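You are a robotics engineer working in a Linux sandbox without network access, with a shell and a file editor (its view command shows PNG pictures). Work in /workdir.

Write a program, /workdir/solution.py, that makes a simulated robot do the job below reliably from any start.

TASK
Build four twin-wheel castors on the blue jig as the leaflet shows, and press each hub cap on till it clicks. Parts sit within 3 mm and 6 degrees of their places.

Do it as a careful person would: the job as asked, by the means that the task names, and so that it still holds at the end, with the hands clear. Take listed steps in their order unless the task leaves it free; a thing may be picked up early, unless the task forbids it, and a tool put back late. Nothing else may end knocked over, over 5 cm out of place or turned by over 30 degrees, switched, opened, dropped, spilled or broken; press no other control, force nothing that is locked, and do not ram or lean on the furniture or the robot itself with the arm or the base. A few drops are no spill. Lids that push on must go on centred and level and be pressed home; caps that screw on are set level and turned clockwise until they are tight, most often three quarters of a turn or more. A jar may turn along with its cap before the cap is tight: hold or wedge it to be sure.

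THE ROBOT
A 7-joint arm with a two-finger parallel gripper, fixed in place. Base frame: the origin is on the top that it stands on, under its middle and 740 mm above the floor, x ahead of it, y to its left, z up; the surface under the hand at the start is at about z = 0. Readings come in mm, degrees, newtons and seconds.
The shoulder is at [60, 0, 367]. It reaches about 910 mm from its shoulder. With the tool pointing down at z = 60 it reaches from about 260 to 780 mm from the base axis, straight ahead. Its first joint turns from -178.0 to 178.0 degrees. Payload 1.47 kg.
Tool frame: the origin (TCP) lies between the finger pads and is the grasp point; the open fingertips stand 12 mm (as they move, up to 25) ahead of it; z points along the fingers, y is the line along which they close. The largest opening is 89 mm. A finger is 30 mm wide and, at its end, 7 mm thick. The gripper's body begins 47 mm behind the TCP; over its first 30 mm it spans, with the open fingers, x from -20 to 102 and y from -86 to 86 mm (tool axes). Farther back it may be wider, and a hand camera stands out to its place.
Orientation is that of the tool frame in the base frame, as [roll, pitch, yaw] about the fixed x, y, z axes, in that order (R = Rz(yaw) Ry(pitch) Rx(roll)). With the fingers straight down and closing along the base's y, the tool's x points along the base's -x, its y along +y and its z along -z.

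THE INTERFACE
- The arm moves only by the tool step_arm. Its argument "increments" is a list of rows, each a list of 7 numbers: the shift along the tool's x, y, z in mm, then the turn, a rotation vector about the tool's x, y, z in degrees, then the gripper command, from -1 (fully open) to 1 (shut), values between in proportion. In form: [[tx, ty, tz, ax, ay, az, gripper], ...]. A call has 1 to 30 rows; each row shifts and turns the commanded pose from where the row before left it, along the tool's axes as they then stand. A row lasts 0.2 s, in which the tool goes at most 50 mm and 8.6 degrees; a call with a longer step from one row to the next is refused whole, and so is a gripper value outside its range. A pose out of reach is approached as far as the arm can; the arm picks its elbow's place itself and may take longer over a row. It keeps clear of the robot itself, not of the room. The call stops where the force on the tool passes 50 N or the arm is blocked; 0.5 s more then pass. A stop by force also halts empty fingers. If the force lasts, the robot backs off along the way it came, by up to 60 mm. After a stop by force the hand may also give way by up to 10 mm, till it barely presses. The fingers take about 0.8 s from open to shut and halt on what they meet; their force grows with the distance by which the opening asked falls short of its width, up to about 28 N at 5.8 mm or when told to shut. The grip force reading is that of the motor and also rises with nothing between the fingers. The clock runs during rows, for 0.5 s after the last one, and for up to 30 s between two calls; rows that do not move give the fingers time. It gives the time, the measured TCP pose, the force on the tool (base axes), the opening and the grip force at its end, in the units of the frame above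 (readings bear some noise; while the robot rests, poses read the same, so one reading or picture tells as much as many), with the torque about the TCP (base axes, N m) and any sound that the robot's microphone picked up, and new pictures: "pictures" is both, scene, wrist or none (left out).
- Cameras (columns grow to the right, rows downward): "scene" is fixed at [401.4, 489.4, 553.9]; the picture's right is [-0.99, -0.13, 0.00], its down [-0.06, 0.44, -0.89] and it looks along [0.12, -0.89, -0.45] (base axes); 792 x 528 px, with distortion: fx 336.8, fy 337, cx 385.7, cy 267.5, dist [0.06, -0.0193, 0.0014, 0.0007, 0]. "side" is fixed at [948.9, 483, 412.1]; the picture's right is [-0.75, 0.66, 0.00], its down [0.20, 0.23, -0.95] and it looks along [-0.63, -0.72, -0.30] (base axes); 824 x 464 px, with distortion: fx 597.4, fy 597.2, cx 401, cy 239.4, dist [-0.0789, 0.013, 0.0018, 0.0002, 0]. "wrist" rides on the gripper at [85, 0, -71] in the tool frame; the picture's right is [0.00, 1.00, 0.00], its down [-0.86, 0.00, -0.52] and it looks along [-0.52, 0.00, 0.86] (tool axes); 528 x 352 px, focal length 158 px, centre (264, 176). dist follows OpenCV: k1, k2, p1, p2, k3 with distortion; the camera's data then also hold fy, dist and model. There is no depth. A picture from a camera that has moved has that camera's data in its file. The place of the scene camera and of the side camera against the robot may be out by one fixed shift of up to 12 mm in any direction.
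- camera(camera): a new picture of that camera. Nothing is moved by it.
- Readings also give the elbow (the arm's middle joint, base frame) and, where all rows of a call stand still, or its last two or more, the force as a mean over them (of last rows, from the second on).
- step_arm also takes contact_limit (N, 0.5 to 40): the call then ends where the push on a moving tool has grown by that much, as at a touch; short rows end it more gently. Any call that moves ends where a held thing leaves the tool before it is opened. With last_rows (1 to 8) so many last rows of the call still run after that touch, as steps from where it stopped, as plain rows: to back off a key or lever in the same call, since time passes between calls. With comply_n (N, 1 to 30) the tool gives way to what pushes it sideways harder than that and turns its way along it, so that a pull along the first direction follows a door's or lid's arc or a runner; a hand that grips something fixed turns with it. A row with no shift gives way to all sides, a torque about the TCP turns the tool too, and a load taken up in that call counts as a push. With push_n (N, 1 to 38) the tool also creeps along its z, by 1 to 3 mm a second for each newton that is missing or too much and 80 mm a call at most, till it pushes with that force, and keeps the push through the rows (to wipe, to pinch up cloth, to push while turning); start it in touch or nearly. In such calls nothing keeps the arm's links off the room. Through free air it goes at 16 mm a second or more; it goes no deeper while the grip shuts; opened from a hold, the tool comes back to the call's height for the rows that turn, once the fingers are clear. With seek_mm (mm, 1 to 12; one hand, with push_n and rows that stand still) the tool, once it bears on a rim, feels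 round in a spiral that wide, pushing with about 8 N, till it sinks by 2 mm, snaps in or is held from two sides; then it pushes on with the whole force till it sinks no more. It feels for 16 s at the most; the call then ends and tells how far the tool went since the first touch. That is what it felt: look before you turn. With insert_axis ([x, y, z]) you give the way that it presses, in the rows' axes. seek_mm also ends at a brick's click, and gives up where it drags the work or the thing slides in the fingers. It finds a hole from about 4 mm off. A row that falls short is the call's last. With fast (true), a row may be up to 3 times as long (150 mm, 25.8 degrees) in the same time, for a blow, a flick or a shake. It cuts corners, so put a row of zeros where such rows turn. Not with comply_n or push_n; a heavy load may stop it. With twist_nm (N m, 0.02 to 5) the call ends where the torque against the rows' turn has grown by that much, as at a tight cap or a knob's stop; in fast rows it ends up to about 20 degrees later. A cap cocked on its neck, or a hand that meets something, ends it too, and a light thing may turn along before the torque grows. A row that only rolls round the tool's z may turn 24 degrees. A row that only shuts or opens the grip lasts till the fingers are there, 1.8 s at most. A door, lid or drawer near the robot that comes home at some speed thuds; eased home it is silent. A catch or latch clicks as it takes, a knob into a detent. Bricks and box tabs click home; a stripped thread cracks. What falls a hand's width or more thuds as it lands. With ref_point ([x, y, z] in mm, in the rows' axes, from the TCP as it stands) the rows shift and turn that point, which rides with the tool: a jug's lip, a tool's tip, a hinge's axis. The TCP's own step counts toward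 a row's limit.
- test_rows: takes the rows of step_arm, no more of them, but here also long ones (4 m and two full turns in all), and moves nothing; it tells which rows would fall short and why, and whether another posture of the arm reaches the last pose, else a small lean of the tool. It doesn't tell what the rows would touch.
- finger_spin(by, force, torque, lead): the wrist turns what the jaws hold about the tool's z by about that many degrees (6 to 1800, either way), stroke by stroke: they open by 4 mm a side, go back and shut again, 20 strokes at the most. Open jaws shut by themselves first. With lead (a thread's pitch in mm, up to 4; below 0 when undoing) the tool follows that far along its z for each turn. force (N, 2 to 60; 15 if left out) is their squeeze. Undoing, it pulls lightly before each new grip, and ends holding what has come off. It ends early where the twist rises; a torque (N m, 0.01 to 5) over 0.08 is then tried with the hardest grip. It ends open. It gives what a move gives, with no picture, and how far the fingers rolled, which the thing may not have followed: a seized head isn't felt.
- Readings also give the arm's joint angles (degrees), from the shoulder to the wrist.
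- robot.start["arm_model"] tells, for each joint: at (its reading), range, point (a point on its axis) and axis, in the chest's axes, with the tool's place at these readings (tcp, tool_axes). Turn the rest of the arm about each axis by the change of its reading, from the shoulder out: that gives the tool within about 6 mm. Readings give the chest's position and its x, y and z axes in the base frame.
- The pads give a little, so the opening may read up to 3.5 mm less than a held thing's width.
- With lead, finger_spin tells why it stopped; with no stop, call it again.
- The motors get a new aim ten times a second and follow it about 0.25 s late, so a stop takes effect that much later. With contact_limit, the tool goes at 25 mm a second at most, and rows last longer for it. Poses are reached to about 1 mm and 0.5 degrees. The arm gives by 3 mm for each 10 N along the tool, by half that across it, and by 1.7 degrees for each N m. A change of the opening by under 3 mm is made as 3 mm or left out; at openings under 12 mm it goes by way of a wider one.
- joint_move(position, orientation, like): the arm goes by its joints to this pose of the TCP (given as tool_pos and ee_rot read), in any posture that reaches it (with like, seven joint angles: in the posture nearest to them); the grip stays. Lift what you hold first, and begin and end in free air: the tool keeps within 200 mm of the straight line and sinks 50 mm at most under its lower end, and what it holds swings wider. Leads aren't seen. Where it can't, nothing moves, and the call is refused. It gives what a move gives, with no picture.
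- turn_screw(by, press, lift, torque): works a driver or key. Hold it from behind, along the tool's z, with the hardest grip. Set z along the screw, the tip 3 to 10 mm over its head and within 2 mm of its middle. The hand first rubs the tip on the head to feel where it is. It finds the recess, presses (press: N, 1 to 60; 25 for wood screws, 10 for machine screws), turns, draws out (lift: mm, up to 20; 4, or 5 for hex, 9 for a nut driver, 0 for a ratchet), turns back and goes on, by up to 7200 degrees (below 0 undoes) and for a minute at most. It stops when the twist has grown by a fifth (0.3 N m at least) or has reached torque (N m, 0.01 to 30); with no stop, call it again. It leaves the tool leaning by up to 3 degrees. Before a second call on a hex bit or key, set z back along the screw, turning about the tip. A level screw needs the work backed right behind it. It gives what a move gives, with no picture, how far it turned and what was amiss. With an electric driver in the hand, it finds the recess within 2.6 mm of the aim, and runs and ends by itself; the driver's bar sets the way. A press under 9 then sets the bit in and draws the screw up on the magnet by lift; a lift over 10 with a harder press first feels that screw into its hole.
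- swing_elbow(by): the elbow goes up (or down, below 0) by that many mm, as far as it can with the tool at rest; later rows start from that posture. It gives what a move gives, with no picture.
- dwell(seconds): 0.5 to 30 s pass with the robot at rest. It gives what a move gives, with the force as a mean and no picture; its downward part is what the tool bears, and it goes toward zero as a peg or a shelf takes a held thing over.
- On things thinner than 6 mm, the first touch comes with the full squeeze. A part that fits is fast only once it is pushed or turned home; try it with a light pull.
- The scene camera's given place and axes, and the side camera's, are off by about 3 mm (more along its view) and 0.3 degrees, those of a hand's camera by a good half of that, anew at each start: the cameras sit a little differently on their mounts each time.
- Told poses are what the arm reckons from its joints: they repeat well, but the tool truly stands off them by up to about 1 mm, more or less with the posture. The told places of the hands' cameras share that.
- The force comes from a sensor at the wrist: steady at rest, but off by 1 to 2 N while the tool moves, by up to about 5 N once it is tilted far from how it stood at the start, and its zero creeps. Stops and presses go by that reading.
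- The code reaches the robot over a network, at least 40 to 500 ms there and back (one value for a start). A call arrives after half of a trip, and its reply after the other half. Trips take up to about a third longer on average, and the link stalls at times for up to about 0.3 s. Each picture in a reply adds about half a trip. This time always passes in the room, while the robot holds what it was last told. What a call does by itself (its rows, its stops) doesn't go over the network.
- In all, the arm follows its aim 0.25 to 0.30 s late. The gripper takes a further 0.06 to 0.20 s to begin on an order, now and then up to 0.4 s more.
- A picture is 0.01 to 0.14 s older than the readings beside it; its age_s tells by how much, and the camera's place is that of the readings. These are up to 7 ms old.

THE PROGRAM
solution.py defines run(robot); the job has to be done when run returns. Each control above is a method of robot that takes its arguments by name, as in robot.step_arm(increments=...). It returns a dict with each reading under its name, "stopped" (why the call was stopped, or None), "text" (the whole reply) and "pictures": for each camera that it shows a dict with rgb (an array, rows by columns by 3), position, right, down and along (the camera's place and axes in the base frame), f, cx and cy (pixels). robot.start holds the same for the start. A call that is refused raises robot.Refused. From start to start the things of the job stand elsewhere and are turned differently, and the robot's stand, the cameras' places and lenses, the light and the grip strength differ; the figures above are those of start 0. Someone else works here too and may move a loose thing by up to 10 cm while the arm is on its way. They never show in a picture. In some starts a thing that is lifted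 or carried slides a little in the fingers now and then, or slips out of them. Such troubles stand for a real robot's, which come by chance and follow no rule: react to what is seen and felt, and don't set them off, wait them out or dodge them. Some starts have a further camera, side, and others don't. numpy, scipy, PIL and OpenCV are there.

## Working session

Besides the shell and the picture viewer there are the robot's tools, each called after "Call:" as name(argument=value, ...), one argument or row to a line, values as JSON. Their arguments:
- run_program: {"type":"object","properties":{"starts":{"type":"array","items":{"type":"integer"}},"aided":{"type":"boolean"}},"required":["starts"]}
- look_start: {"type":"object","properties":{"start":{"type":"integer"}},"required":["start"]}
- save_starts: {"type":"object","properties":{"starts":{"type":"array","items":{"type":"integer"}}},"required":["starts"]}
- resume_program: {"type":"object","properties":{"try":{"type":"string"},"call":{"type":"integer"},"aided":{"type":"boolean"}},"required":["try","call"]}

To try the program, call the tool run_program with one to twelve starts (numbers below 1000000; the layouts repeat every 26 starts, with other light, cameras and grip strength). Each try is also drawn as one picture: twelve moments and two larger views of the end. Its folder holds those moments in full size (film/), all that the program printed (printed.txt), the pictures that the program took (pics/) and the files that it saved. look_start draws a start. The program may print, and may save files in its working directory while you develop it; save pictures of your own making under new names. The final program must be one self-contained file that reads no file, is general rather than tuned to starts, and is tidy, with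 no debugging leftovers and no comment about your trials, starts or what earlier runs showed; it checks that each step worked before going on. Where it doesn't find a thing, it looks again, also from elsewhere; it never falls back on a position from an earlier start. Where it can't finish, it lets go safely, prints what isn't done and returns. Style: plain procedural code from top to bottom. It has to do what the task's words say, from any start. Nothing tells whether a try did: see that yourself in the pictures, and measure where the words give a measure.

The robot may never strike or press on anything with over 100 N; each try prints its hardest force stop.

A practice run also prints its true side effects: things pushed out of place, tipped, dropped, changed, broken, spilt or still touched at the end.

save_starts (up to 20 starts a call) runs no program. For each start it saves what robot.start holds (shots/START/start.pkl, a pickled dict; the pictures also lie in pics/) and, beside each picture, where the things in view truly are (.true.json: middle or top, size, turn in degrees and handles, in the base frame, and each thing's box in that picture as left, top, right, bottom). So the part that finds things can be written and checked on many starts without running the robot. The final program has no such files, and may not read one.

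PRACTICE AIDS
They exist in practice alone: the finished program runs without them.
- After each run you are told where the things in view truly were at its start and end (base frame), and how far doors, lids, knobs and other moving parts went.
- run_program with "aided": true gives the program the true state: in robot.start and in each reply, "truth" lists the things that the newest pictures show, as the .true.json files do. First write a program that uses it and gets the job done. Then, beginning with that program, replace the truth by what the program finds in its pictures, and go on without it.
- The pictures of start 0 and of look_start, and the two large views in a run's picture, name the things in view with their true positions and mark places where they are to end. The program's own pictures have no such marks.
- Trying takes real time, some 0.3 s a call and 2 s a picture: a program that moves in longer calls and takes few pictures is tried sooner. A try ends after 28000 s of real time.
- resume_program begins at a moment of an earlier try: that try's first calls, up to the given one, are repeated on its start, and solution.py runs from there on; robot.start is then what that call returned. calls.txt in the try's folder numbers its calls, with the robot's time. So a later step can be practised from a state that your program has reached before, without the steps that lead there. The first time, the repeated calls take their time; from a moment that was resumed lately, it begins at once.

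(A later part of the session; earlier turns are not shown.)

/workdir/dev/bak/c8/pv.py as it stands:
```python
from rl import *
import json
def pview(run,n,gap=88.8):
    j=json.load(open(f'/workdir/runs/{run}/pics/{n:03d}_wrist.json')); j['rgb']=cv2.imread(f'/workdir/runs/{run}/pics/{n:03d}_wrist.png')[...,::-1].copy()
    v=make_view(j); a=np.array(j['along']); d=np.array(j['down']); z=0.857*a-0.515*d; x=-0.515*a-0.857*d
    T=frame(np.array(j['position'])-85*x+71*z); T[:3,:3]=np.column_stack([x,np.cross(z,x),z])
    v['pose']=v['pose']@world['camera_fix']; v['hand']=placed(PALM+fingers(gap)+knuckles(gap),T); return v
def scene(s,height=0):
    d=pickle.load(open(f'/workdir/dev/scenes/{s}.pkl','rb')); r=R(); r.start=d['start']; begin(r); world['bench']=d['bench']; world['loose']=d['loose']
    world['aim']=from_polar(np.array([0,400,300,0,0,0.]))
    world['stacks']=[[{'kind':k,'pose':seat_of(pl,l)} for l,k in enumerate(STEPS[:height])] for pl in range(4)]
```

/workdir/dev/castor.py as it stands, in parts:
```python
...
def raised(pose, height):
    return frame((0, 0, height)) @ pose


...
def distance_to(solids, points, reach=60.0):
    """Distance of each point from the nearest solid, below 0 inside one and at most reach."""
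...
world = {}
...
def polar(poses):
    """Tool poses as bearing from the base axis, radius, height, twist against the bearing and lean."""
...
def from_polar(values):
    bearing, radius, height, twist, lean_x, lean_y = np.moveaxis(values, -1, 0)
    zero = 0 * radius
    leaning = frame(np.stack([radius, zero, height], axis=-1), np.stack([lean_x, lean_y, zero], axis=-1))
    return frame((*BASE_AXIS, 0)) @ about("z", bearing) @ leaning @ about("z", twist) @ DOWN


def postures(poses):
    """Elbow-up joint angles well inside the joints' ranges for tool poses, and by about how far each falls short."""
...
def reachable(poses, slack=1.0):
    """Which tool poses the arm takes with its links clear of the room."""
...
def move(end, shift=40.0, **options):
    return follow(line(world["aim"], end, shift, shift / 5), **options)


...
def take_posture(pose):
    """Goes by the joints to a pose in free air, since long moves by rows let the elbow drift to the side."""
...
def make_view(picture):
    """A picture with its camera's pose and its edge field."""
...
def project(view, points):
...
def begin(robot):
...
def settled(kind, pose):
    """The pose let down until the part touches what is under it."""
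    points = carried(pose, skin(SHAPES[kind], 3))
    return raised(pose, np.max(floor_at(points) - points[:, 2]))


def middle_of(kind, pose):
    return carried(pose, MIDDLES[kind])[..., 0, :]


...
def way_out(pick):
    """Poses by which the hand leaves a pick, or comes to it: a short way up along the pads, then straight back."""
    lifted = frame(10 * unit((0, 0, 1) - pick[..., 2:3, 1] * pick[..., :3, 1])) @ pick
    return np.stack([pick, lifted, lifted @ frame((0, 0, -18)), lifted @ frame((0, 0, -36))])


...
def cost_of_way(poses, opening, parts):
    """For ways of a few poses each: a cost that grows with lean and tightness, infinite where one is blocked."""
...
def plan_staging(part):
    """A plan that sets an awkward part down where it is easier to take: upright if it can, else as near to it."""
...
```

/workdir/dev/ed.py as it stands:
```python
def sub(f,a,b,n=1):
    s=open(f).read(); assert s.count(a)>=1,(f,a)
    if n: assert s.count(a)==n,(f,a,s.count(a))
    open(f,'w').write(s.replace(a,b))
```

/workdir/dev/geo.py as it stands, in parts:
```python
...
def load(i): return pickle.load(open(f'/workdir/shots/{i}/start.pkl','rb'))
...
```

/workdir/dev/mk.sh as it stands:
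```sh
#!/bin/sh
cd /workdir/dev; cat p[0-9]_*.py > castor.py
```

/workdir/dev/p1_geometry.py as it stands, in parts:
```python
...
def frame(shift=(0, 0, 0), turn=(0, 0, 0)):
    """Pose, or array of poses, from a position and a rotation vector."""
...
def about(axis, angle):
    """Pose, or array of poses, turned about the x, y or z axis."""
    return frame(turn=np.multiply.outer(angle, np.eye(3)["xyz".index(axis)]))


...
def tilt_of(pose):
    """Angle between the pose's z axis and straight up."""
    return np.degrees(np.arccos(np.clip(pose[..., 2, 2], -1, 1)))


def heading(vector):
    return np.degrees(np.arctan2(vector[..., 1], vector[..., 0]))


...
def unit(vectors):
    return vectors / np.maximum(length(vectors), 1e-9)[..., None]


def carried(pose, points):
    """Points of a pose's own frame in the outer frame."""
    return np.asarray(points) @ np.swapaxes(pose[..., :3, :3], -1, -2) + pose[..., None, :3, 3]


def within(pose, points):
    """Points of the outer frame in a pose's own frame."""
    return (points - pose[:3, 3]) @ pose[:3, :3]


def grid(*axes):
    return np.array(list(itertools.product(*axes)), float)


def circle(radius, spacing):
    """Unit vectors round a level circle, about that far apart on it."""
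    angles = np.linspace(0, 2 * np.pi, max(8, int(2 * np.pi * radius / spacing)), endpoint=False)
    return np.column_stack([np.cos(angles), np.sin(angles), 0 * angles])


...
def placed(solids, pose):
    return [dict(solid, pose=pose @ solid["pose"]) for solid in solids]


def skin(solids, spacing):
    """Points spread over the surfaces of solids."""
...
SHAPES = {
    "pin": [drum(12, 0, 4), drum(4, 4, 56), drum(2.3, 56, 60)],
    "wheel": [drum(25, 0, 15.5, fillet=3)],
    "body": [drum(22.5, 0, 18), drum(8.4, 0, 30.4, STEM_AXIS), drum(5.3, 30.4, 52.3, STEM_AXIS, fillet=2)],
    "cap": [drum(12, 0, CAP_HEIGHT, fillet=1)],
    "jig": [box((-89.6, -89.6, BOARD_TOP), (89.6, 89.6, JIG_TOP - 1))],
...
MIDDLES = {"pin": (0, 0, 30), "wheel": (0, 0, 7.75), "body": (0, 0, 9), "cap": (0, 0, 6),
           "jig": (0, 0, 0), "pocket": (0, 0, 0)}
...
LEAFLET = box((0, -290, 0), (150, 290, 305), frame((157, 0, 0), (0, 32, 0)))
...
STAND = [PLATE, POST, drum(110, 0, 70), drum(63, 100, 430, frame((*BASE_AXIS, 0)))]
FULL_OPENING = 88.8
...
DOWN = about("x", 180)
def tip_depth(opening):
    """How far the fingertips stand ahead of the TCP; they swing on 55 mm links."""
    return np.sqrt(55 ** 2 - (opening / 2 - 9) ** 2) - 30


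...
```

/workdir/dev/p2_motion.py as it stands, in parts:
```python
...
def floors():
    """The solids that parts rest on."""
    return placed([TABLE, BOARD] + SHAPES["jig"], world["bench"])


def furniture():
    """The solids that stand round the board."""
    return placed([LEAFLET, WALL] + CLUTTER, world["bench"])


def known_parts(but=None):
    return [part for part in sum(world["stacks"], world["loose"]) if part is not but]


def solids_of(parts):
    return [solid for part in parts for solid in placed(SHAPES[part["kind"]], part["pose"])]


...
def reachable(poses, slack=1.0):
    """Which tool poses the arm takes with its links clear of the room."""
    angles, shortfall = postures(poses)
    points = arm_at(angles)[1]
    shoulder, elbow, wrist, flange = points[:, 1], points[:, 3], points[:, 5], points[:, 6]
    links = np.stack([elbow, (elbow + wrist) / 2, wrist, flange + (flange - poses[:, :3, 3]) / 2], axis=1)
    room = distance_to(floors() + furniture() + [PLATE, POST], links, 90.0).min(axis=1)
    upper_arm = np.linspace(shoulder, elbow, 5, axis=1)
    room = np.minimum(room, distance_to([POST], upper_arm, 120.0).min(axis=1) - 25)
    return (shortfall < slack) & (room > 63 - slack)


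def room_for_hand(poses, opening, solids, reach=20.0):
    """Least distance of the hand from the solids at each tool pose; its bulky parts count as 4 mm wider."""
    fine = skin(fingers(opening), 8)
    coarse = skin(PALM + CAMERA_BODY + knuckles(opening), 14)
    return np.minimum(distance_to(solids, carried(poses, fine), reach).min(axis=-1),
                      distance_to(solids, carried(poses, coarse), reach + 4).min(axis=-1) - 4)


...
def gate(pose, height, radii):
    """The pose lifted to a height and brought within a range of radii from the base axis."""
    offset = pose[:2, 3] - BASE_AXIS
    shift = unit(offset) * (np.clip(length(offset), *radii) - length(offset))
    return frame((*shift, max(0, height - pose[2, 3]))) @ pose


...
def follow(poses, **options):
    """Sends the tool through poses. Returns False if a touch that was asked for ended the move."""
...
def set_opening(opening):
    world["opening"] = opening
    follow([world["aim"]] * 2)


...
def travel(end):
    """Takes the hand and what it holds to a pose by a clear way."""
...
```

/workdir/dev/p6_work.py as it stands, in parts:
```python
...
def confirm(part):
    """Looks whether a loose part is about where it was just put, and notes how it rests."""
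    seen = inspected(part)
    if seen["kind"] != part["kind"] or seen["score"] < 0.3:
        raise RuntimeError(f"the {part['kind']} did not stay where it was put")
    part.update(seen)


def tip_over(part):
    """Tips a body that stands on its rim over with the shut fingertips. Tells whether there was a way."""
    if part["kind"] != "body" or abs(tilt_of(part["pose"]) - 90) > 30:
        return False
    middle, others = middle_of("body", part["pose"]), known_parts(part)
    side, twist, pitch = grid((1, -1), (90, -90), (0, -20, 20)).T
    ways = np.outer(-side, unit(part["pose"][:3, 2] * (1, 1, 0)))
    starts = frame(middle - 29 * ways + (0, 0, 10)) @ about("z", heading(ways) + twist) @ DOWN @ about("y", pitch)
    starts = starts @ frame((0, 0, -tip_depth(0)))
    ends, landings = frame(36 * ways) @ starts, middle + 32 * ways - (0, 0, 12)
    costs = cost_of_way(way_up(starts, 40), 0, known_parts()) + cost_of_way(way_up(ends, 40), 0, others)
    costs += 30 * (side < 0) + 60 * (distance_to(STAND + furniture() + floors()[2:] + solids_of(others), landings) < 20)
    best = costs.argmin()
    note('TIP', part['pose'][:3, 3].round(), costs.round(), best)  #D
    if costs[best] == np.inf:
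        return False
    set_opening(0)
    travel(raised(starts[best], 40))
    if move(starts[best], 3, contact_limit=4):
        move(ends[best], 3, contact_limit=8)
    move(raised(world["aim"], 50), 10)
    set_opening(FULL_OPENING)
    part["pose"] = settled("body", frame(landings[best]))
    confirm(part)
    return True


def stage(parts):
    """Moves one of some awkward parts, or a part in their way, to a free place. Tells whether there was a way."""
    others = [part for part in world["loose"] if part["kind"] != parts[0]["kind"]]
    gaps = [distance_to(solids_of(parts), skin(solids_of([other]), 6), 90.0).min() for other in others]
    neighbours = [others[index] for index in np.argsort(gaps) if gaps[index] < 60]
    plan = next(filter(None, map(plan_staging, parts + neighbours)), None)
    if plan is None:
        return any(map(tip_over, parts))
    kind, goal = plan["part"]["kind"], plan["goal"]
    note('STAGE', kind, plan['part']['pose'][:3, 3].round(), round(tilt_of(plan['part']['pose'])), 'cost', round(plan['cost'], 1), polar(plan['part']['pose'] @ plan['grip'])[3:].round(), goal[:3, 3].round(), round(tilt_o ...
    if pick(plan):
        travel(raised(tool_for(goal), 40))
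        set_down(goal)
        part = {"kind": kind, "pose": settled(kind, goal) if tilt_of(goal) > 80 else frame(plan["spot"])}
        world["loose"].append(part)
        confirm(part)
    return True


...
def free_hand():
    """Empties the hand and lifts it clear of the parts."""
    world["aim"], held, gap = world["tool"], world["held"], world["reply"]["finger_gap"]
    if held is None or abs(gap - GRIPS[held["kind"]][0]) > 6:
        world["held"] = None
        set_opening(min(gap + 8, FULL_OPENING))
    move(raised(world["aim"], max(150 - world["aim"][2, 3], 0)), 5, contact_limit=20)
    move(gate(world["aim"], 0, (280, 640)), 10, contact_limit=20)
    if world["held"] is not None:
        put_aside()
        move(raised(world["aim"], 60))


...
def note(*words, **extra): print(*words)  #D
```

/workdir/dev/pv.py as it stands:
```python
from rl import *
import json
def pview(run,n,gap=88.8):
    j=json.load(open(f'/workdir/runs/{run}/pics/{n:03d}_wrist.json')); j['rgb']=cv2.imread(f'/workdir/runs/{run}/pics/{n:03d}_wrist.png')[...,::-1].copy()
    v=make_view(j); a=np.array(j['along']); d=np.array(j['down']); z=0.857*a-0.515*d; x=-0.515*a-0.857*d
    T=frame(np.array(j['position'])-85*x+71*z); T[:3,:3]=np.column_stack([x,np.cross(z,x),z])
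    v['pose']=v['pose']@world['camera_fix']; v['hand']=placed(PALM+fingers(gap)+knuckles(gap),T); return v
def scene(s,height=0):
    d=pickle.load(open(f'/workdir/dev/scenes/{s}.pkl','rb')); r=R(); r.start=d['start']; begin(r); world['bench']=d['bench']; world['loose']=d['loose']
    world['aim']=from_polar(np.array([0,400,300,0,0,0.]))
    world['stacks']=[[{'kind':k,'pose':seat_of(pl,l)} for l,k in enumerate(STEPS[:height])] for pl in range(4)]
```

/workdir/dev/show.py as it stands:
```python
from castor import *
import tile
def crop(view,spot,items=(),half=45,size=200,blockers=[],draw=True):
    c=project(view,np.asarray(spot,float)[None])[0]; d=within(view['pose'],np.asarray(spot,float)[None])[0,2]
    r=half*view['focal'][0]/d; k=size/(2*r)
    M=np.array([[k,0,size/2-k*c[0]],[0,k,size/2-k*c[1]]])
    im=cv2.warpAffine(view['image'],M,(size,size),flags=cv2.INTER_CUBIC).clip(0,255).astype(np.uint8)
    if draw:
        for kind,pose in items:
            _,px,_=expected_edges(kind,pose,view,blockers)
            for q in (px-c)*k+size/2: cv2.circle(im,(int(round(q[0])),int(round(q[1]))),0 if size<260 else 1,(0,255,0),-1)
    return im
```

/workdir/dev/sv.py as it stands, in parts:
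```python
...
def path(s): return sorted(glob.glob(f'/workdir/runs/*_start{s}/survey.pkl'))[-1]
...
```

```bash
cd /workdir && cp solution.py dev/bak/solution_before_c8.py && cat > solution.py <<'E'
import sys, pickle, numpy as np
sys.path.insert(0,'/workdir/dev')
import castor as C
def run(robot):
    d=pickle.load(open('/workdir/dev/scenes/22.pkl','rb'))
    for k in ('arm_model','chest position'): robot.start.setdefault(k,d['start'][k])
    C.begin(robot); C.world['bench']=d['bench']
    s=robot.start
    print(s['stopped'], s['tool_pos'], s['ee_rot'], s['joint angles'], s['elbow'], s['force'])
    print('polar',C.polar(C.world['tool']).round(), 'post room', C.distance_to([C.POST],np.linspace([60,0,367],s['elbow'],9),200.).round())
    print('reachable',C.reachable(C.world['tool'][None],4), C.postures(C.world['tool'][None]))
    v=C.polar(C.world['tool'])
    try:
        C.take_posture(C.from_polar(np.array([0.8*v[0],np.clip(v[1],340,580),260,0,0,0])))
    except Exception as e: print('ERR',repr(e))
    r=C.world['reply']; print(r['stopped'],r['tool_pos'],r['joint angles'])
    try:
        C.move(C.raised(C.world['aim'],30))
    except Exception as e: print('ERR',repr(e))
    r=C.world['reply']; print(r['stopped'],r['tool_pos'],r['joint angles'])
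E
```

```text
(no output)
```

Call:
resume_program(
  try="037_start100",
  call=1323,
)

```text
start 100: the program ran to its end; ended at 1946 s after 2 calls; force stops 0; side effects: none; picture: runs/038_start100/film.png
truly, at the start (base frame, mm): axle pin middle [148.0, 521.0, 39.0], turned -47.0 degrees; orange wheel middle [131.0, 364.0, 14.0], turned -98.0 degrees; orange wheel middle [265.0, 325.0, 17.0], turned -90.0 degrees; castor body middle [345.0, 305.0, 18.0], turned 86.0 degrees; axle pin middle [185.0, -155.0, 39.0], turned -90.0 degrees; orange wheel middle [185.0, 15.0, 17.0], turned -90.0 degrees; orange wheel middle [265.0, 15.0, 17.0], turned -90.0 degrees; castor body middle [362.0, 14.0, 18.0], turned -90.0 degrees; axle pin middle [265.0, 469.0, 39.0], turned -75.0 degrees; orange wheel middle [167.0, 451.0, 17.0], turned -32.0 degrees; orange wheel middle [265.0, 407.0, 17.0], turned -90.0 degrees; castor body middle [353.0, 444.0, 18.0], turned -92.0 degrees; axle pin middle [286.0, -121.0, 39.0], turned -176.0 degrees; orange wheel middle [185.0, -67.0, 17.0], turned -90.0 degrees; orange wheel middle [265.0, -67.0, 17.0], turned -90.0 degrees; castor body middle [362.0, -74.0, 18.0], turned -90.0 degrees
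truly, at the end (base frame, mm): axle pin middle [326.0, 217.0, 51.0], turned -77.0 degrees; orange wheel middle [234.0, 124.0, 33.0], turned -70.0 degrees; orange wheel middle [235.0, 216.0, 33.0], turned -90.0 degrees; castor body middle [218.0, 217.0, 50.0], turned 90.0 degrees; axle pin middle [326.0, 125.0, 51.0], turned -14.0 degrees; orange wheel middle [235.0, 124.0, 66.0], turned -71.0 degrees; orange wheel middle [327.0, 125.0, 33.0], turned -90.0 degrees; castor body middle [218.0, 124.0, 50.0], turned 91.0 degrees; axle pin middle [234.0, 216.0, 51.0], turned -90.0 degrees; orange wheel middle [234.0, 216.0, 66.0], turned -91.0 degrees; orange wheel middle [325.0, 217.0, 33.0], turned -103.0 degrees; castor body middle [342.0, 216.0, 50.0], turned -90.0 degrees; axle pin middle [234.0, 124.0, 51.0], turned -120.0 degrees; orange wheel middle [325.0, 217.0, 66.0], turned -62.0 degrees; orange wheel middle [327.0, 125.0, 66.0], turned -59.0 degrees; castor body middle [343.0, 124.0, 50.0], turned -92.0 degrees
None [-138.7, 705.5, 150.6] [166.7, 10.0, 171.6] [108.1, 62.2, 3.4, 53.2, -21.0, 59.1, -53.3] [-30.9, 269.1, 457.0] [0.7, 0.0, 0.6]
polar [106. 733. 151.  67. -14.  -8.] post room [192. 160. 130. 103.  80.  63.  57.  63.  79.]
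reachable [False] (array([[109.81088354,  62.00268337,  -0.13430762,  53.48321103,
        -17.46333302,  58.42125274, -54.61523935]]), array([0.01728974]))
None [115.6, 576.8, 260.1] [86.2, 24.3, -2.0, 95.9, 1.0, 59.8, -0.7]
None [114.7, 576.8, 290.0] [86.0, 22.7, -1.7, 93.3, 0.8, 64.0, -0.5]
```

```bash
cd /workdir/dev && cat t_100.py rl.py; head -12 /workdir/runs/037_start100/printed.txt; ls /workdir/runs/037_start100/pics | wc -l; ls /workdir/runs/037_start100/pics | head -20
```

```text
from pv import *
import show,tile
scene(22,5); world['loose']=[]
print(world['arm']['range'])
V=[pview('037_start100',n) for n in (1232,1238,1317,1323)]
p=part_at(np.array([118,15,12.]),['cap'],ATTITUDES['cap'],V); print(p['score'],p['pose'].round(2),middle_of('cap',p['pose']))
pickle.dump(p,open('/tmp/cap100.pkl','wb'))
tile.tile([show.crop(v,middle_of('cap',p['pose']),[('cap',p['pose'])],half=90,size=500) for v in V[:2]],range(2),2)
world['loose']=[p]
grips,label,hold=grips_for('cap'); turns=turns_of('cap',p['pose']); picks=(p['pose']@turns[:,None]@grips)
for steep in (72,85):
  ok=can_grip('cap',picks,steep,33)&(hold>=3.3); Q=picks[ok]; print(steep,'can_grip',len(Q))
  Q=Q[np.random.default_rng(0).permutation(len(Q))[:3000]]
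  S=STAND+furniture()+solids_of(sum(world['stacks'],[]))
  room=room_for_hand(Q,32,S,12); fl=room_for_hand(Q,32,floors(),5); print('room',(room>0).sum(),'floor',((room>0)&(fl>2)).sum())
  G=Q[(room>-2)&(fl>0)]
  if len(G):
    ang,short=postures(G); r=reachable(G); print('reach',r.sum())
    for i in np.argsort(short)[:8]: print(polar(G[i]).round(),G[i][:3,2].round(2),ang[i].round(),short[i].round(1),r[i],room_for_hand(G[i:i+1],32,S,12).round(1))
import pickle, numpy as np, castor as C
from castor import *
np.set_printoptions(suppress=True,linewidth=200)
class R: pass
def load(run):
    d=pickle.load(open(f'/workdir/runs/{run}/dev.pkl','rb')); r=R(); r.start=d['start']; begin(r)
    world['bench']=d['bench']; world['camera_fix']=d['fix']; return d
def view(d,i):
    r=d['raw'][i]; v=make_view(r['pic']); v['pose']=v['pose']@d['fix']; v['hand']=placed(PALM+fingers(r['gap'])+knuckles(r['gap']),r['tool']); return v
Setback: the arm stopped early (stopped in row 6: the held thing left the tool; the commanded pose is now the measured one).
Setback: the arm stopped early (the held thing left the tool; the commanded pose is now the measured one).
Setback: no cap could be taken.
Setback: no cap could be taken.
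Setback: the arm stopped early (stopped in row 6: the arm was blocked (arm near the robot's body); the commanded pose is now the measured one).
Setback: the arm stopped early (stopped in row 10: the arm was blocked (arm near the robot's body); the commanded pose is now the measured one).
Setback: the arm stopped early (stopped in row 1: the arm was blocked (arm near the robot's body); the commanded pose is now the measured one).
Setback: the arm stopped early (stopped in row 1: the arm was blocked (arm near the robot's body); the commanded pose is now the measured one).
Setback: the arm stopped early (stopped in row 1: the arm was blocked (arm near the robot's body); the commanded pose is now the measured one).
Setback: the arm stopped early (stopped in row 1: the arm was blocked (arm near the robot's body); the commanded pose is now the measured one).
Setback: the arm stopped early (stopped in row 1: the arm was blocked (arm near the robot's body); the commanded pose is now the measured one).
Setback: the arm stopped early (stopped in row 1: the arm was blocked (arm near the robot's body); the commanded pose is now the measured one).
448
000_scene.json
000_scene.png
000_side.json
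000_side.png
000_wrist.json
000_wrist.png
008_wrist.json
008_wrist.png
012_wrist.json
012_wrist.png
017_wrist.json
017_wrist.png
025_wrist.json
025_wrist.png
028_wrist.json
028_wrist.png
033_wrist.json
033_wrist.png
037_wrist.json
037_wrist.png
```

```bash
cd /workdir/dev && python3 - <<'E'
from ed import sub
sub('p2_motion.py','''.min(axis=1) - 25)''','''.min(axis=1) - 16)''')
s=open('p6_work.py').read()
a=s.index('def tip_over(part):'); b=s.index('def stage(parts):')
s=s[:a]+'''def tip_over(part):
    """Tips a part that stands on its rim over with the shut fingertips. Tells whether there was a way."""
    kind, pose = part["kind"], part["pose"]
    if kind == "pin" or abs(tilt_of(pose) - 90) > 30:
        return False
    middle, others, (radius, _, half) = middle_of(kind, pose), known_parts(part), SHAPES[kind][0]["half"]
    side, twist, pitch = grid((1, -1), (90, -90), (0, -20, 20, -35, 35, -50, 50)).T
    ways = np.outer(-side, unit(pose[:3, 2] * (1, 1, 0)))
    starts = frame(middle - (half + 20) * ways) @ about("z", heading(ways) + twist) @ DOWN @ about("y", pitch)
    starts = starts @ frame(np.outer(tip_depth(0) + radius * (0.45 + np.abs(pitch) / 160), (0, 0, -1)))
    ends, landings = frame((radius + 14) * ways) @ starts, middle + (radius + half) * ways + (0, 0, half - radius)
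    costs = cost_of_way(way_out(starts), 0, known_parts()) + cost_of_way(way_out(ends), 0, others)
    costs += 60 * (distance_to(STAND + furniture() + floors()[2:] + solids_of(others), landings) < radius - 3)
    best = np.argmin(costs + 30 * (side < 0))
    note('TIP', pose[:3, 3].round(), costs.round(), best)  #D
    if costs[best] == np.inf:
        return False
    way = way_out(starts[best])
    set_opening(0)
    travel(way[-1])
    if move(way[1], 4, contact_limit=4) and move(way[0], 3, contact_limit=4):
        move(ends[best], 3, contact_limit=8)
    follow(way_out(world["aim"])[1:])
    part["pose"] = settled(kind, frame(landings[best]))
    move(raised(world["aim"], 15))
    set_opening(FULL_OPENING)
    confirm(part)
    return True


'''+s[b:]
open('p6_work.py','w').write(s)
sub('p6_work.py','''    """Empties the hand and lifts it clear of the parts."""
''','''    """Empties the hand and lifts it clear of the parts. An arm that is caught near the stand leaves by its joints."""
    if "near the robot" in str(world["reply"]["stopped"]) and world["tool"][2, 3] > 120:
        take_posture(gate(about("z", -0.2 * heading(world["tool"][:2, 3])) @ world["tool"], 260, (340, 580)))
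''')
E
./mk.sh; cat > t_tmp.py <<'E'
from pv import *
scene(22,5); 
p=pickle.load(open('/tmp/cap100.pkl','rb')); world['loose']=[p]; print(p['pose'].round(2))
class Stop(Exception): pass
def f(*a,**k): raise Stop
C.set_opening=f
for cr in (False,True):
    world['cramped']=cr
    try: print(tip_over(p))
    except Stop: print('would go')
m=middle_of('cap',p['pose'])
for dy in (-18,18):
  for flip in (0,180):
    p['pose']=settled('cap',frame(m+(0,dy,0),(flip,0,0)))
    for cr in (False,True):
        world['cramped']=cr; pl=plan_staging(p); print(dy,flip,cr,pl and (pl['cost'],polar(p['pose']@pl['grip']).round()))
E
OMP_NUM_THREADS=1 python3 t_tmp.py
```

```text
[[  0.    -0.99  -0.12 124.18]
 [ -0.03  -0.12   0.99   0.44]
 [ -1.     0.    -0.03  12.37]
 [  0.     0.     0.     1.  ]]
TIP [124.   0.  12.] [inf inf inf inf inf inf inf inf inf inf inf inf inf inf inf inf inf inf inf inf inf inf inf inf inf inf inf inf] 0
False
TIP [124.   0.  12.] [inf inf inf inf inf inf inf inf inf inf inf inf inf inf inf inf inf inf inf inf inf inf inf inf inf inf inf inf] 0
False
-18 0 False None
-18 0 True None
-18 180 False None
-18 180 True None
18 0 False None
18 0 True None
18 180 False None
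18 180 True None
```

```bash
cd /workdir/dev && cat > t_tmp.py <<'E'
from pv import *
scene(22,5); 
p=pickle.load(open('/tmp/cap100.pkl','rb')); world['loose']=[]
print(world['arm']['range'].T)
m=middle_of('cap',p['pose'])
for x in (123,135,150,170):
 for lean in (30,45,60,70):
  for tw in (0,180):
    T=frame((x,6,12))@about('y',lean)@about('z',tw)@DOWN@frame((0,0,-tip_depth(24)))
    a,s=postures(T[None])
    print(x,lean,tw,T[:3,2].round(2),a[0].round(),s.round(1),reachable(T[None]),room_for_hand(T[None],38,STAND).round(),room_for_hand(T[None],38,STAND[:2]).round(),room_for_hand(T[None],38,floors()).round())
E
OMP_NUM_THREADS=1 python3 t_tmp.py
```

```text
[[-175. -116. -175.   -3. -175.  -95. -175.]
 [ 175.  118.  175.  181.  175.  178.  175.]]
123 30 0 [-0.5  -0.   -0.87] [  4.  15.   0. 177.   6.  18.  -2.] [0.2] [ True] [-4.] [-4.] [1.]
123 30 180 [-0.5   0.   -0.87] [  -4.   15.    4.  177.   -3.   18. -165.] [63.1] [False] [-42.] [-8.] [1.]
123 45 0 [-0.71 -0.   -0.71] [  2.  26.  -0. 163.   2.  37.  -0.] [0.] [ True] [3.] [10.] [-6.]
123 45 180 [-0.71  0.   -0.71] [  -2.   26.    3.  163.   -1.   37. -165.] [69.6] [False] [-9.] [10.] [0.]
123 60 0 [-0.87 -0.   -0.5 ] [  1.  39.  -0. 148.   1.  53.  -0.] [0.2] [ True] [7.] [20.] [-31.]
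123 60 180 [-0.87  0.   -0.5 ] [  -2.   39.    3.  148.   -1.   53. -165.] [68.2] [False] [7.] [20.] [-3.]
123 70 0 [-0.94 -0.   -0.34] [  1.  48.  -0. 138.   1.  64.  -0.] [0.] [ True] [9.] [20.] [-54.]
123 70 180 [-0.94  0.   -0.34] [  -3.   48.    3.  138.   -2.   64. -165.] [66.9] [False] [9.] [20.] [-12.]
135 30 0 [-0.5  -0.   -0.87] [  3.  15.   0. 175.   5.  20.  -2.] [0.1] [ True] [7.] [7.] [-4.]
135 30 180 [-0.5   0.   -0.87] [  -2.   15.    3.  175.   -1.   20. -165.] [68.5] [False] [-31.] [4.] [-4.]
135 45 0 [-0.71 -0.   -0.71] [  2.  26.  -0. 161.   2.  38.  -0.] [0.] [ True] [15.] [18.] [-6.]
135 45 180 [-0.71  0.   -0.71] [  -2.   26.    2.  161.   -1.   38. -165.] [70.3] [False] [3.] [18.] [-3.]
135 60 0 [-0.87 -0.   -0.5 ] [  1.  39.  -0. 146.   1.  55.  -0.] [0.1] [ True] [19.] [20.] [-31.]
135 60 180 [-0.87  0.   -0.5 ] [  -2.   39.    3.  146.   -1.   55. -165.] [68.7] [False] [19.] [20.] [-4.]
135 70 0 [-0.94 -0.   -0.34] [  1.  48.  -0. 136.   1.  66.  -0.] [0.] [ True] [20.] [20.] [-54.]
135 70 180 [-0.94  0.   -0.34] [  -2.   48.    3.  136.   -1.   66. -165.] [67.5] [False] [20.] [20.] [-12.]
150 30 0 [-0.5  -0.   -0.87] [  3.  15.   0. 172.   3.  22.  -1.] [0.1] [ True] [19.] [19.] [-4.]
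150 30 180 [-0.5   0.   -0.87] [  -2.   16.    3.  172.   -0.   22. -165.] [70.9] [False] [-16.] [19.] [-4.]
150 45 0 [-0.71 -0.   -0.71] [  2.  27.  -0. 158.   2.  40.  -0.] [0.] [ True] [20.] [20.] [-6.]
150 45 180 [-0.71  0.   -0.71] [  -2.   27.    2.  158.   -1.   40. -165.] [70.8] [False] [18.] [20.] [-3.]
150 60 0 [-0.87 -0.   -0.5 ] [  1.  39.  -0. 143.   1.  57.  -0.] [0.1] [ True] [20.] [20.] [-31.]
150 60 180 [-0.87  0.   -0.5 ] [  -2.   40.    2.  143.   -1.   57. -165.] [69.3] [False] [20.] [20.] [-4.]
150 70 0 [-0.94 -0.   -0.34] [  1.  48.  -0. 134.   1.  68.  -0.] [0.2] [ True] [20.] [20.] [-54.]
150 70 180 [-0.94  0.   -0.34] [  -2.   49.    3.  134.   -1.   68. -165.] [68.] [False] [20.] [20.] [-12.]
170 30 0 [-0.5  -0.   -0.87] [  2.  16.   0. 169.   2.  25.  -0.] [0.] [ True] [20.] [20.] [-4.]
170 30 180 [-0.5   0.   -0.87] [  -1.   16.    2.  169.   -0.   25. -165.] [71.9] [False] [4.] [20.] [-4.]
170 45 0 [-0.71 -0.   -0.71] [  1.  27.  -0. 154.   1.  43.  -0.] [0.] [ True] [20.] [20.] [-6.]
170 45 180 [-0.71  0.   -0.71] [  -1.   27.    2.  154.   -1.   43. -165.] [71.3] [False] [20.] [20.] [-3.]
170 60 0 [-0.87 -0.   -0.5 ] [  1.  40.  -0. 140.   1.  60.  -0.] [0.1] [ True] [20.] [20.] [-31.]
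170 60 180 [-0.87  0.   -0.5 ] [  -2.   40.    2.  140.   -1.   60. -165.] [69.8] [False] [20.] [20.] [-4.]
170 70 0 [-0.94 -0.   -0.34] [  1.  49.  -0. 130.   1.  71.   0.] [0.2] [ True] [20.] [20.] [-54.]
170 70 180 [-0.94  0.   -0.34] [  -2.   49.    2.  130.   -1.   71. -165.] [68.6] [False] [20.] [20.] [-12.]
```

View /workdir/runs/037_start100/pics/000_side.png

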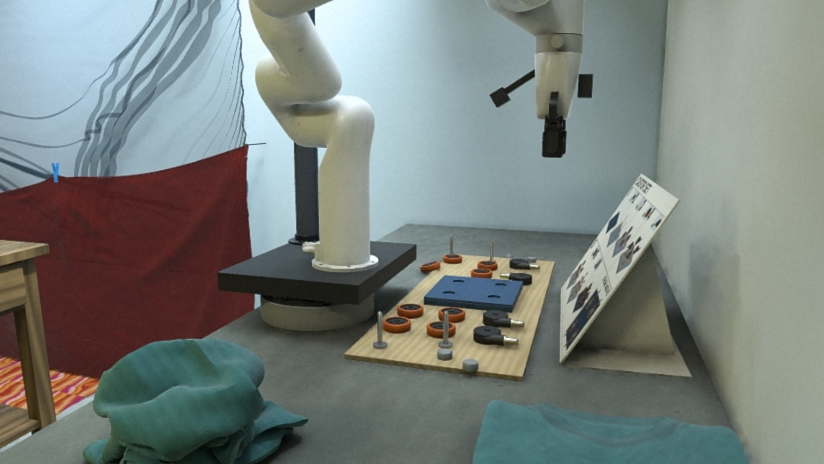

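```bash
cd /workdir/dev && cat > t_roll.py <<'E'
from pv import *
from multiprocessing import Pool
import sys
cv2.setNumThreads(1)
class Stop(Exception): pass
def f(*a,**k): raise Stop
C.set_opening=f; C.note=lambda *a,**k:0
def one(seed):
    rng=np.random.default_rng(seed); s=rng.integers(26); kind='cap' if seed%3 else 'wheel'
    scene(s,4 if kind=='cap' else 3); src=[p for p in world['loose'] if p['kind']==kind][rng.integers(4)]['pose'][:3,3]
    world['loose']=[]
    a=src+(world['bench'][:3,3]-src)*rng.uniform(0,0.8); yaw=rng.uniform(0,360)
    R=about('z',yaw)@about('y',90)@frame(np.negative(MIDDLES[kind])); way=about('z',yaw)[:3,1]
    S=STAND+furniture()+solids_of(known_parts()); pose=settled(kind,frame(a)@R); pts=skin(SHAPES[kind],3)
    if distance_to(S,carried(pose,pts)).min()<0.5: return None
    hit=False
    for d in np.arange(0,rng.uniform(60,300),1.):
        nxt=settled(kind,frame(way)@pose)
        if nxt[2,3]>pose[2,3]+0.3 or distance_to(S,carried(nxt,pts)).min()<0.5: hit=True; break
        pose=nxt
    if not hit: return (kind,'free',None)
    p={'kind':kind,'pose':pose}; world['loose']=[p]; res='none'
    for cr in (False,True):
        world['cramped']=cr
        if plan_staging(p): res='grip%d'%cr; break
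        try: tip_over(p)
        except Stop: res='tip%d'%cr; break
    return kind,res,(int(s),middle_of(kind,pose).round().tolist(),within(world['bench'],middle_of(kind,pose)).round().tolist(),round(yaw))
if __name__=='__main__':
    from collections import Counter
    n=Counter()
    with Pool(2) as P:
        for o in P.imap_unordered(one,range(240)):
            if o:
                n[o[:2]]+=1
                if o[1] not in('free','grip0'): print(o,flush=True)
    print(sorted(n.items()))
E
OMP_NUM_THREADS=1 timeout 570 python3 t_roll.py
```

```text
('cap', 'tip1', (12, [268.0, 106.0, 37.0], [-12.0, -65.0, 37.0], 52))
('cap', 'tip0', (3, [431.0, -76.0, 15.0], [151.0, -245.0, 15.0], 253))
('cap', 'none', (20, [3.0, -124.0, 12.0], [-156.0, -367.0, 12.0], 32))
('cap', 'tip0', (24, [293.0, 273.0, 21.0], [13.0, 103.0, 21.0], 187))
('cap', 'tip0', (4, [264.0, 66.0, 21.0], [-15.0, -104.0, 21.0], 25))
('cap', 'tip0', (17, [290.0, -132.0, 21.0], [10.0, -103.0, 21.0], 45))
('cap', 'tip0', (6, [430.0, -312.0, 15.0], [151.0, -283.0, 15.0], 259))
('cap', 'none', (17, [119.0, 35.0, 12.0], [-161.0, 65.0, 12.0], 146))
('cap', 'tip0', (9, [334.0, -232.0, 21.0], [55.0, -103.0, 21.0], 353))
('cap', 'tip0', (20, [510.0, -431.0, 15.0], [150.0, 140.0, 15.0], 197))
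('cap', 'tip0', (20, [473.0, -326.0, 21.0], [46.0, 103.0, 21.0], 42))
('wheel', 'tip0', (1, [410.0, 159.0, 34.0], [-102.0, 33.0, 34.0], 303))
('cap', 'tip0', (10, [499.0, -110.0, 15.0], [151.0, -94.0, 15.0], 242))
('cap', 'tip0', (20, [110.0, -431.0, 15.0], [150.0, -260.0, 15.0], 185))
('cap', 'tip0', (16, [474.0, -230.0, 21.0], [-51.0, 104.0, 21.0], 116))
('cap', 'tip0', (12, [353.0, 271.0, 21.0], [73.0, 101.0, 21.0], 242))
('cap', 'tip0', (24, [431.0, -31.0, 15.0], [150.0, -202.0, 15.0], 274))
('cap', 'tip0', (5, [429.0, -47.0, 18.0], [150.0, -217.0, 18.0], 244))
('cap', 'tip0', (24, [430.0, 409.0, 15.0], [150.0, 238.0, 15.0], 222))
('cap', 'tip0', (13, [429.0, -535.0, 18.0], [150.0, -205.0, 18.0], 248))
('cap', 'tip0', (1, [437.0, -59.0, 21.0], [71.0, -102.0, 21.0], 260))
('cap', 'tip0', (3, [222.0, 273.0, 21.0], [-58.0, 103.0, 21.0], 187))
('cap', 'tip0', (14, [523.0, -309.0, 21.0], [29.0, 104.0, 21.0], 66))
('cap', 'tip0', (2, [161.0, -430.0, 15.0], [150.0, -210.0, 15.0], 181))
('cap', 'tip0', (15, [431.0, 350.0, 15.0], [151.0, 180.0, 15.0], 257))
('cap', 'none', (5, [338.0, 70.0, 21.0], [58.0, -100.0, 21.0], 288))
('cap', 'tip0', (11, [407.0, -29.0, 21.0], [28.0, -104.0, 21.0], 295))
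('cap', 'tip0', (16, [240.0, -431.0, 15.0], [150.0, -129.0, 15.0], 196))
('cap', 'tip0', (7, [353.0, -256.0, 12.0], [150.0, -101.0, 12.0], 297))
('cap', 'tip0', (13, [232.0, -227.0, 21.0], [-47.0, 103.0, 21.0], 130))
('cap', 'tip0', (20, [579.0, -431.0, 15.0], [151.0, 209.0, 15.0], 196))
('cap', 'tip0', (12, [214.0, 274.0, 21.0], [-66.0, 103.0, 21.0], 154))
('cap', 'tip0', (16, [266.0, -313.0, 21.0], [31.0, -104.0, 21.0], 255))
('cap', 'tip0', (2, [269.0, -296.0, 21.0], [16.0, -103.0, 21.0], 266))
('cap', 'tip0', (18, [432.0, -145.0, 15.0], [151.0, 185.0, 15.0], 255))
('cap', 'tip0', (3, [289.0, 272.0, 21.0], [9.0, 103.0, 21.0], 130))
('wheel', 'none', (18, [89.0, -103.0, 25.0], [-192.0, 227.0, 25.0], 40))
('cap', 'tip0', (1, [516.0, 152.0, 21.0], [-22.0, 103.0, 21.0], 128))
('cap', 'tip0', (24, [430.0, 451.0, 15.0], [151.0, 281.0, 15.0], 254))
('cap', 'tip0', (19, [226.0, 273.0, 21.0], [-55.0, 104.0, 21.0], 207))
('cap', 'none', (10, [524.0, 102.0, 37.0], [18.0, 73.0, 37.0], 214))
('cap', 'tip0', (5, [430.0, -44.0, 13.0], [150.0, -214.0, 13.0], 335))
('cap', 'tip0', (18, [253.0, -226.0, 21.0], [-28.0, 104.0, 21.0], 162))
('cap', 'tip0', (20, [127.0, -431.0, 15.0], [151.0, -243.0, 15.0], 171))
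('cap', 'tip0', (9, [430.0, -226.0, 15.0], [151.0, -97.0, 15.0], 317))
('cap', 'none', (25, [304.0, 185.0, 37.0], [24.0, 14.0, 37.0], 346))
('cap', 'tip0', (14, [655.0, -429.0, 15.0], [150.0, 236.0, 15.0], 182))
('cap', 'tip0', (2, [473.0, -291.0, 21.0], [11.0, 102.0, 21.0], 36))
('cap', 'tip0', (6, [431.0, 208.0, 15.0], [151.0, 237.0, 15.0], 262))
('cap', 'tip0', (4, [430.0, 397.0, 15.0], [150.0, 227.0, 15.0], 294))
('cap', 'tip0', (23, [496.0, 169.0, 21.0], [-48.0, 102.0, 21.0], 75))
('cap', 'tip0', (0, [626.0, -430.0, 15.0], [150.0, 255.0, 15.0], 174))
('cap', 'tip0', (19, [431.0, 24.0, 15.0], [151.0, -145.0, 15.0], 263))
('cap', 'tip0', (15, [431.0, 413.0, 15.0], [150.0, 243.0, 15.0], 288))
('cap', 'tip0', (21, [430.0, -78.0, 15.0], [150.0, -248.0, 15.0], 257))
[(('cap', 'free'), 97), (('cap', 'grip0'), 4), (('cap', 'none'), 5), (('cap', 'tip0'), 47), (('cap', 'tip1'), 1), (('wheel', 'free'), 30), (('wheel', 'grip0'), 25), (('wheel', 'none'), 1), (('wheel', 'tip0'), 1)]
```

```bash
cd /workdir/dev && cat tile.py show.py | head -60; ls /workdir/shots | head -80 | tr '\n' ' '; cat > t_tmp.py <<'E'
from pv import *
import tile
ims=[];names=[]
for s in (22,0,1,7,6,14):
    scene(s); st=world['robot'].start
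    for nm in ('side','scene'):
        if nm not in st['pictures']: continue
        v=make_view(st['pictures'][nm]); im=cv2.resize(st['pictures'][nm]['rgb'][...,::-1].copy(),None,fx=2,fy=2,interpolation=cv2.INTER_CUBIC)
        L=placed([LEAFLET],world['bench'])[0]; h=L['half']
        pts=[carried(L['pose'],grid([-h[0]],np.linspace(-h[1],h[1],60),[-h[2],h[2]])),carried(L['pose'],grid([-h[0]],[-h[1],h[1]],np.linspace(-h[2],h[2],30)))]
        pts+=[carried(world['bench'],grid([140],np.linspace(-370,370,60),[9]))]
        pts+=[110*circle(110,8)+(0,0,z) for z in (0,70)]
        for u in project(v,np.vstack(pts)):
            if abs(u).max()<3000: cv2.circle(im,tuple((u*2+0.5).round().astype(int).tolist()),2,(0,0,255),-1)
        c=project(v,carried(world['bench'],[(40,0,50)]))[0]*2
        x0=int(np.clip(c[0]-450,0,im.shape[1]-900)); y0=int(np.clip(c[1]-300,0,im.shape[0]-600))
        ims.append(im[y0:y0+600,x0:x0+900]); names.append(f'{s} {nm}'); break
cv2.imwrite('/tmp/a.png',np.vstack([np.hstack(ims[i:i+2]) for i in (0,2,4)]))
E
OMP_NUM_THREADS=1 python3 t_tmp.py
```

```text
import sys,pickle,numpy as np,cv2
def tile(ims,names,cols,scale=1.0,out='/tmp/a.png'):
    ims=[cv2.resize(np.ascontiguousarray(i),None,fx=scale,fy=scale,interpolation=cv2.INTER_CUBIC) for i in ims]
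    h=max(i.shape[0] for i in ims);w=max(i.shape[1] for i in ims)
    o=np.zeros((h*((len(ims)+cols-1)//cols),w*cols,3),np.uint8)
    for k,(i,n) in enumerate(zip(ims,names)):
        cv2.putText(i,str(n),(4,14),0,.5,(255,255,0),1); o[k//cols*h:k//cols*h+i.shape[0],k%cols*w:k%cols*w+i.shape[1]]=i
    cv2.imwrite(out,o[...,::-1])
if __name__=='__main__':
    s=pickle.load(open(sys.argv[1],'rb')); ns=sys.argv[4:] or list(s)
    tile([s[n]['rgb'] for n in ns],ns,int(sys.argv[2]),float(sys.argv[3]))
from castor import *
import tile
def crop(view,spot,items=(),half=45,size=200,blockers=[],draw=True):
    c=project(view,np.asarray(spot,float)[None])[0]; d=within(view['pose'],np.asarray(spot,float)[None])[0,2]
    r=half*view['focal'][0]/d; k=size/(2*r)
    M=np.array([[k,0,size/2-k*c[0]],[0,k,size/2-k*c[1]]])
    im=cv2.warpAffine(view['image'],M,(size,size),flags=cv2.INTER_CUBIC).clip(0,255).astype(np.uint8)
    if draw:
        for kind,pose in items:
            _,px,_=expected_edges(kind,pose,view,blockers)
            for q in (px-c)*k+size/2: cv2.circle(im,(int(round(q[0])),int(round(q[1]))),0 if size<260 else 1,(0,255,0),-1)
    return im
0 1 10 11 12 13 14 15 16 17 18 19 2 20 21 22 23 24 25 3 4 5 6 7 8 9 
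```

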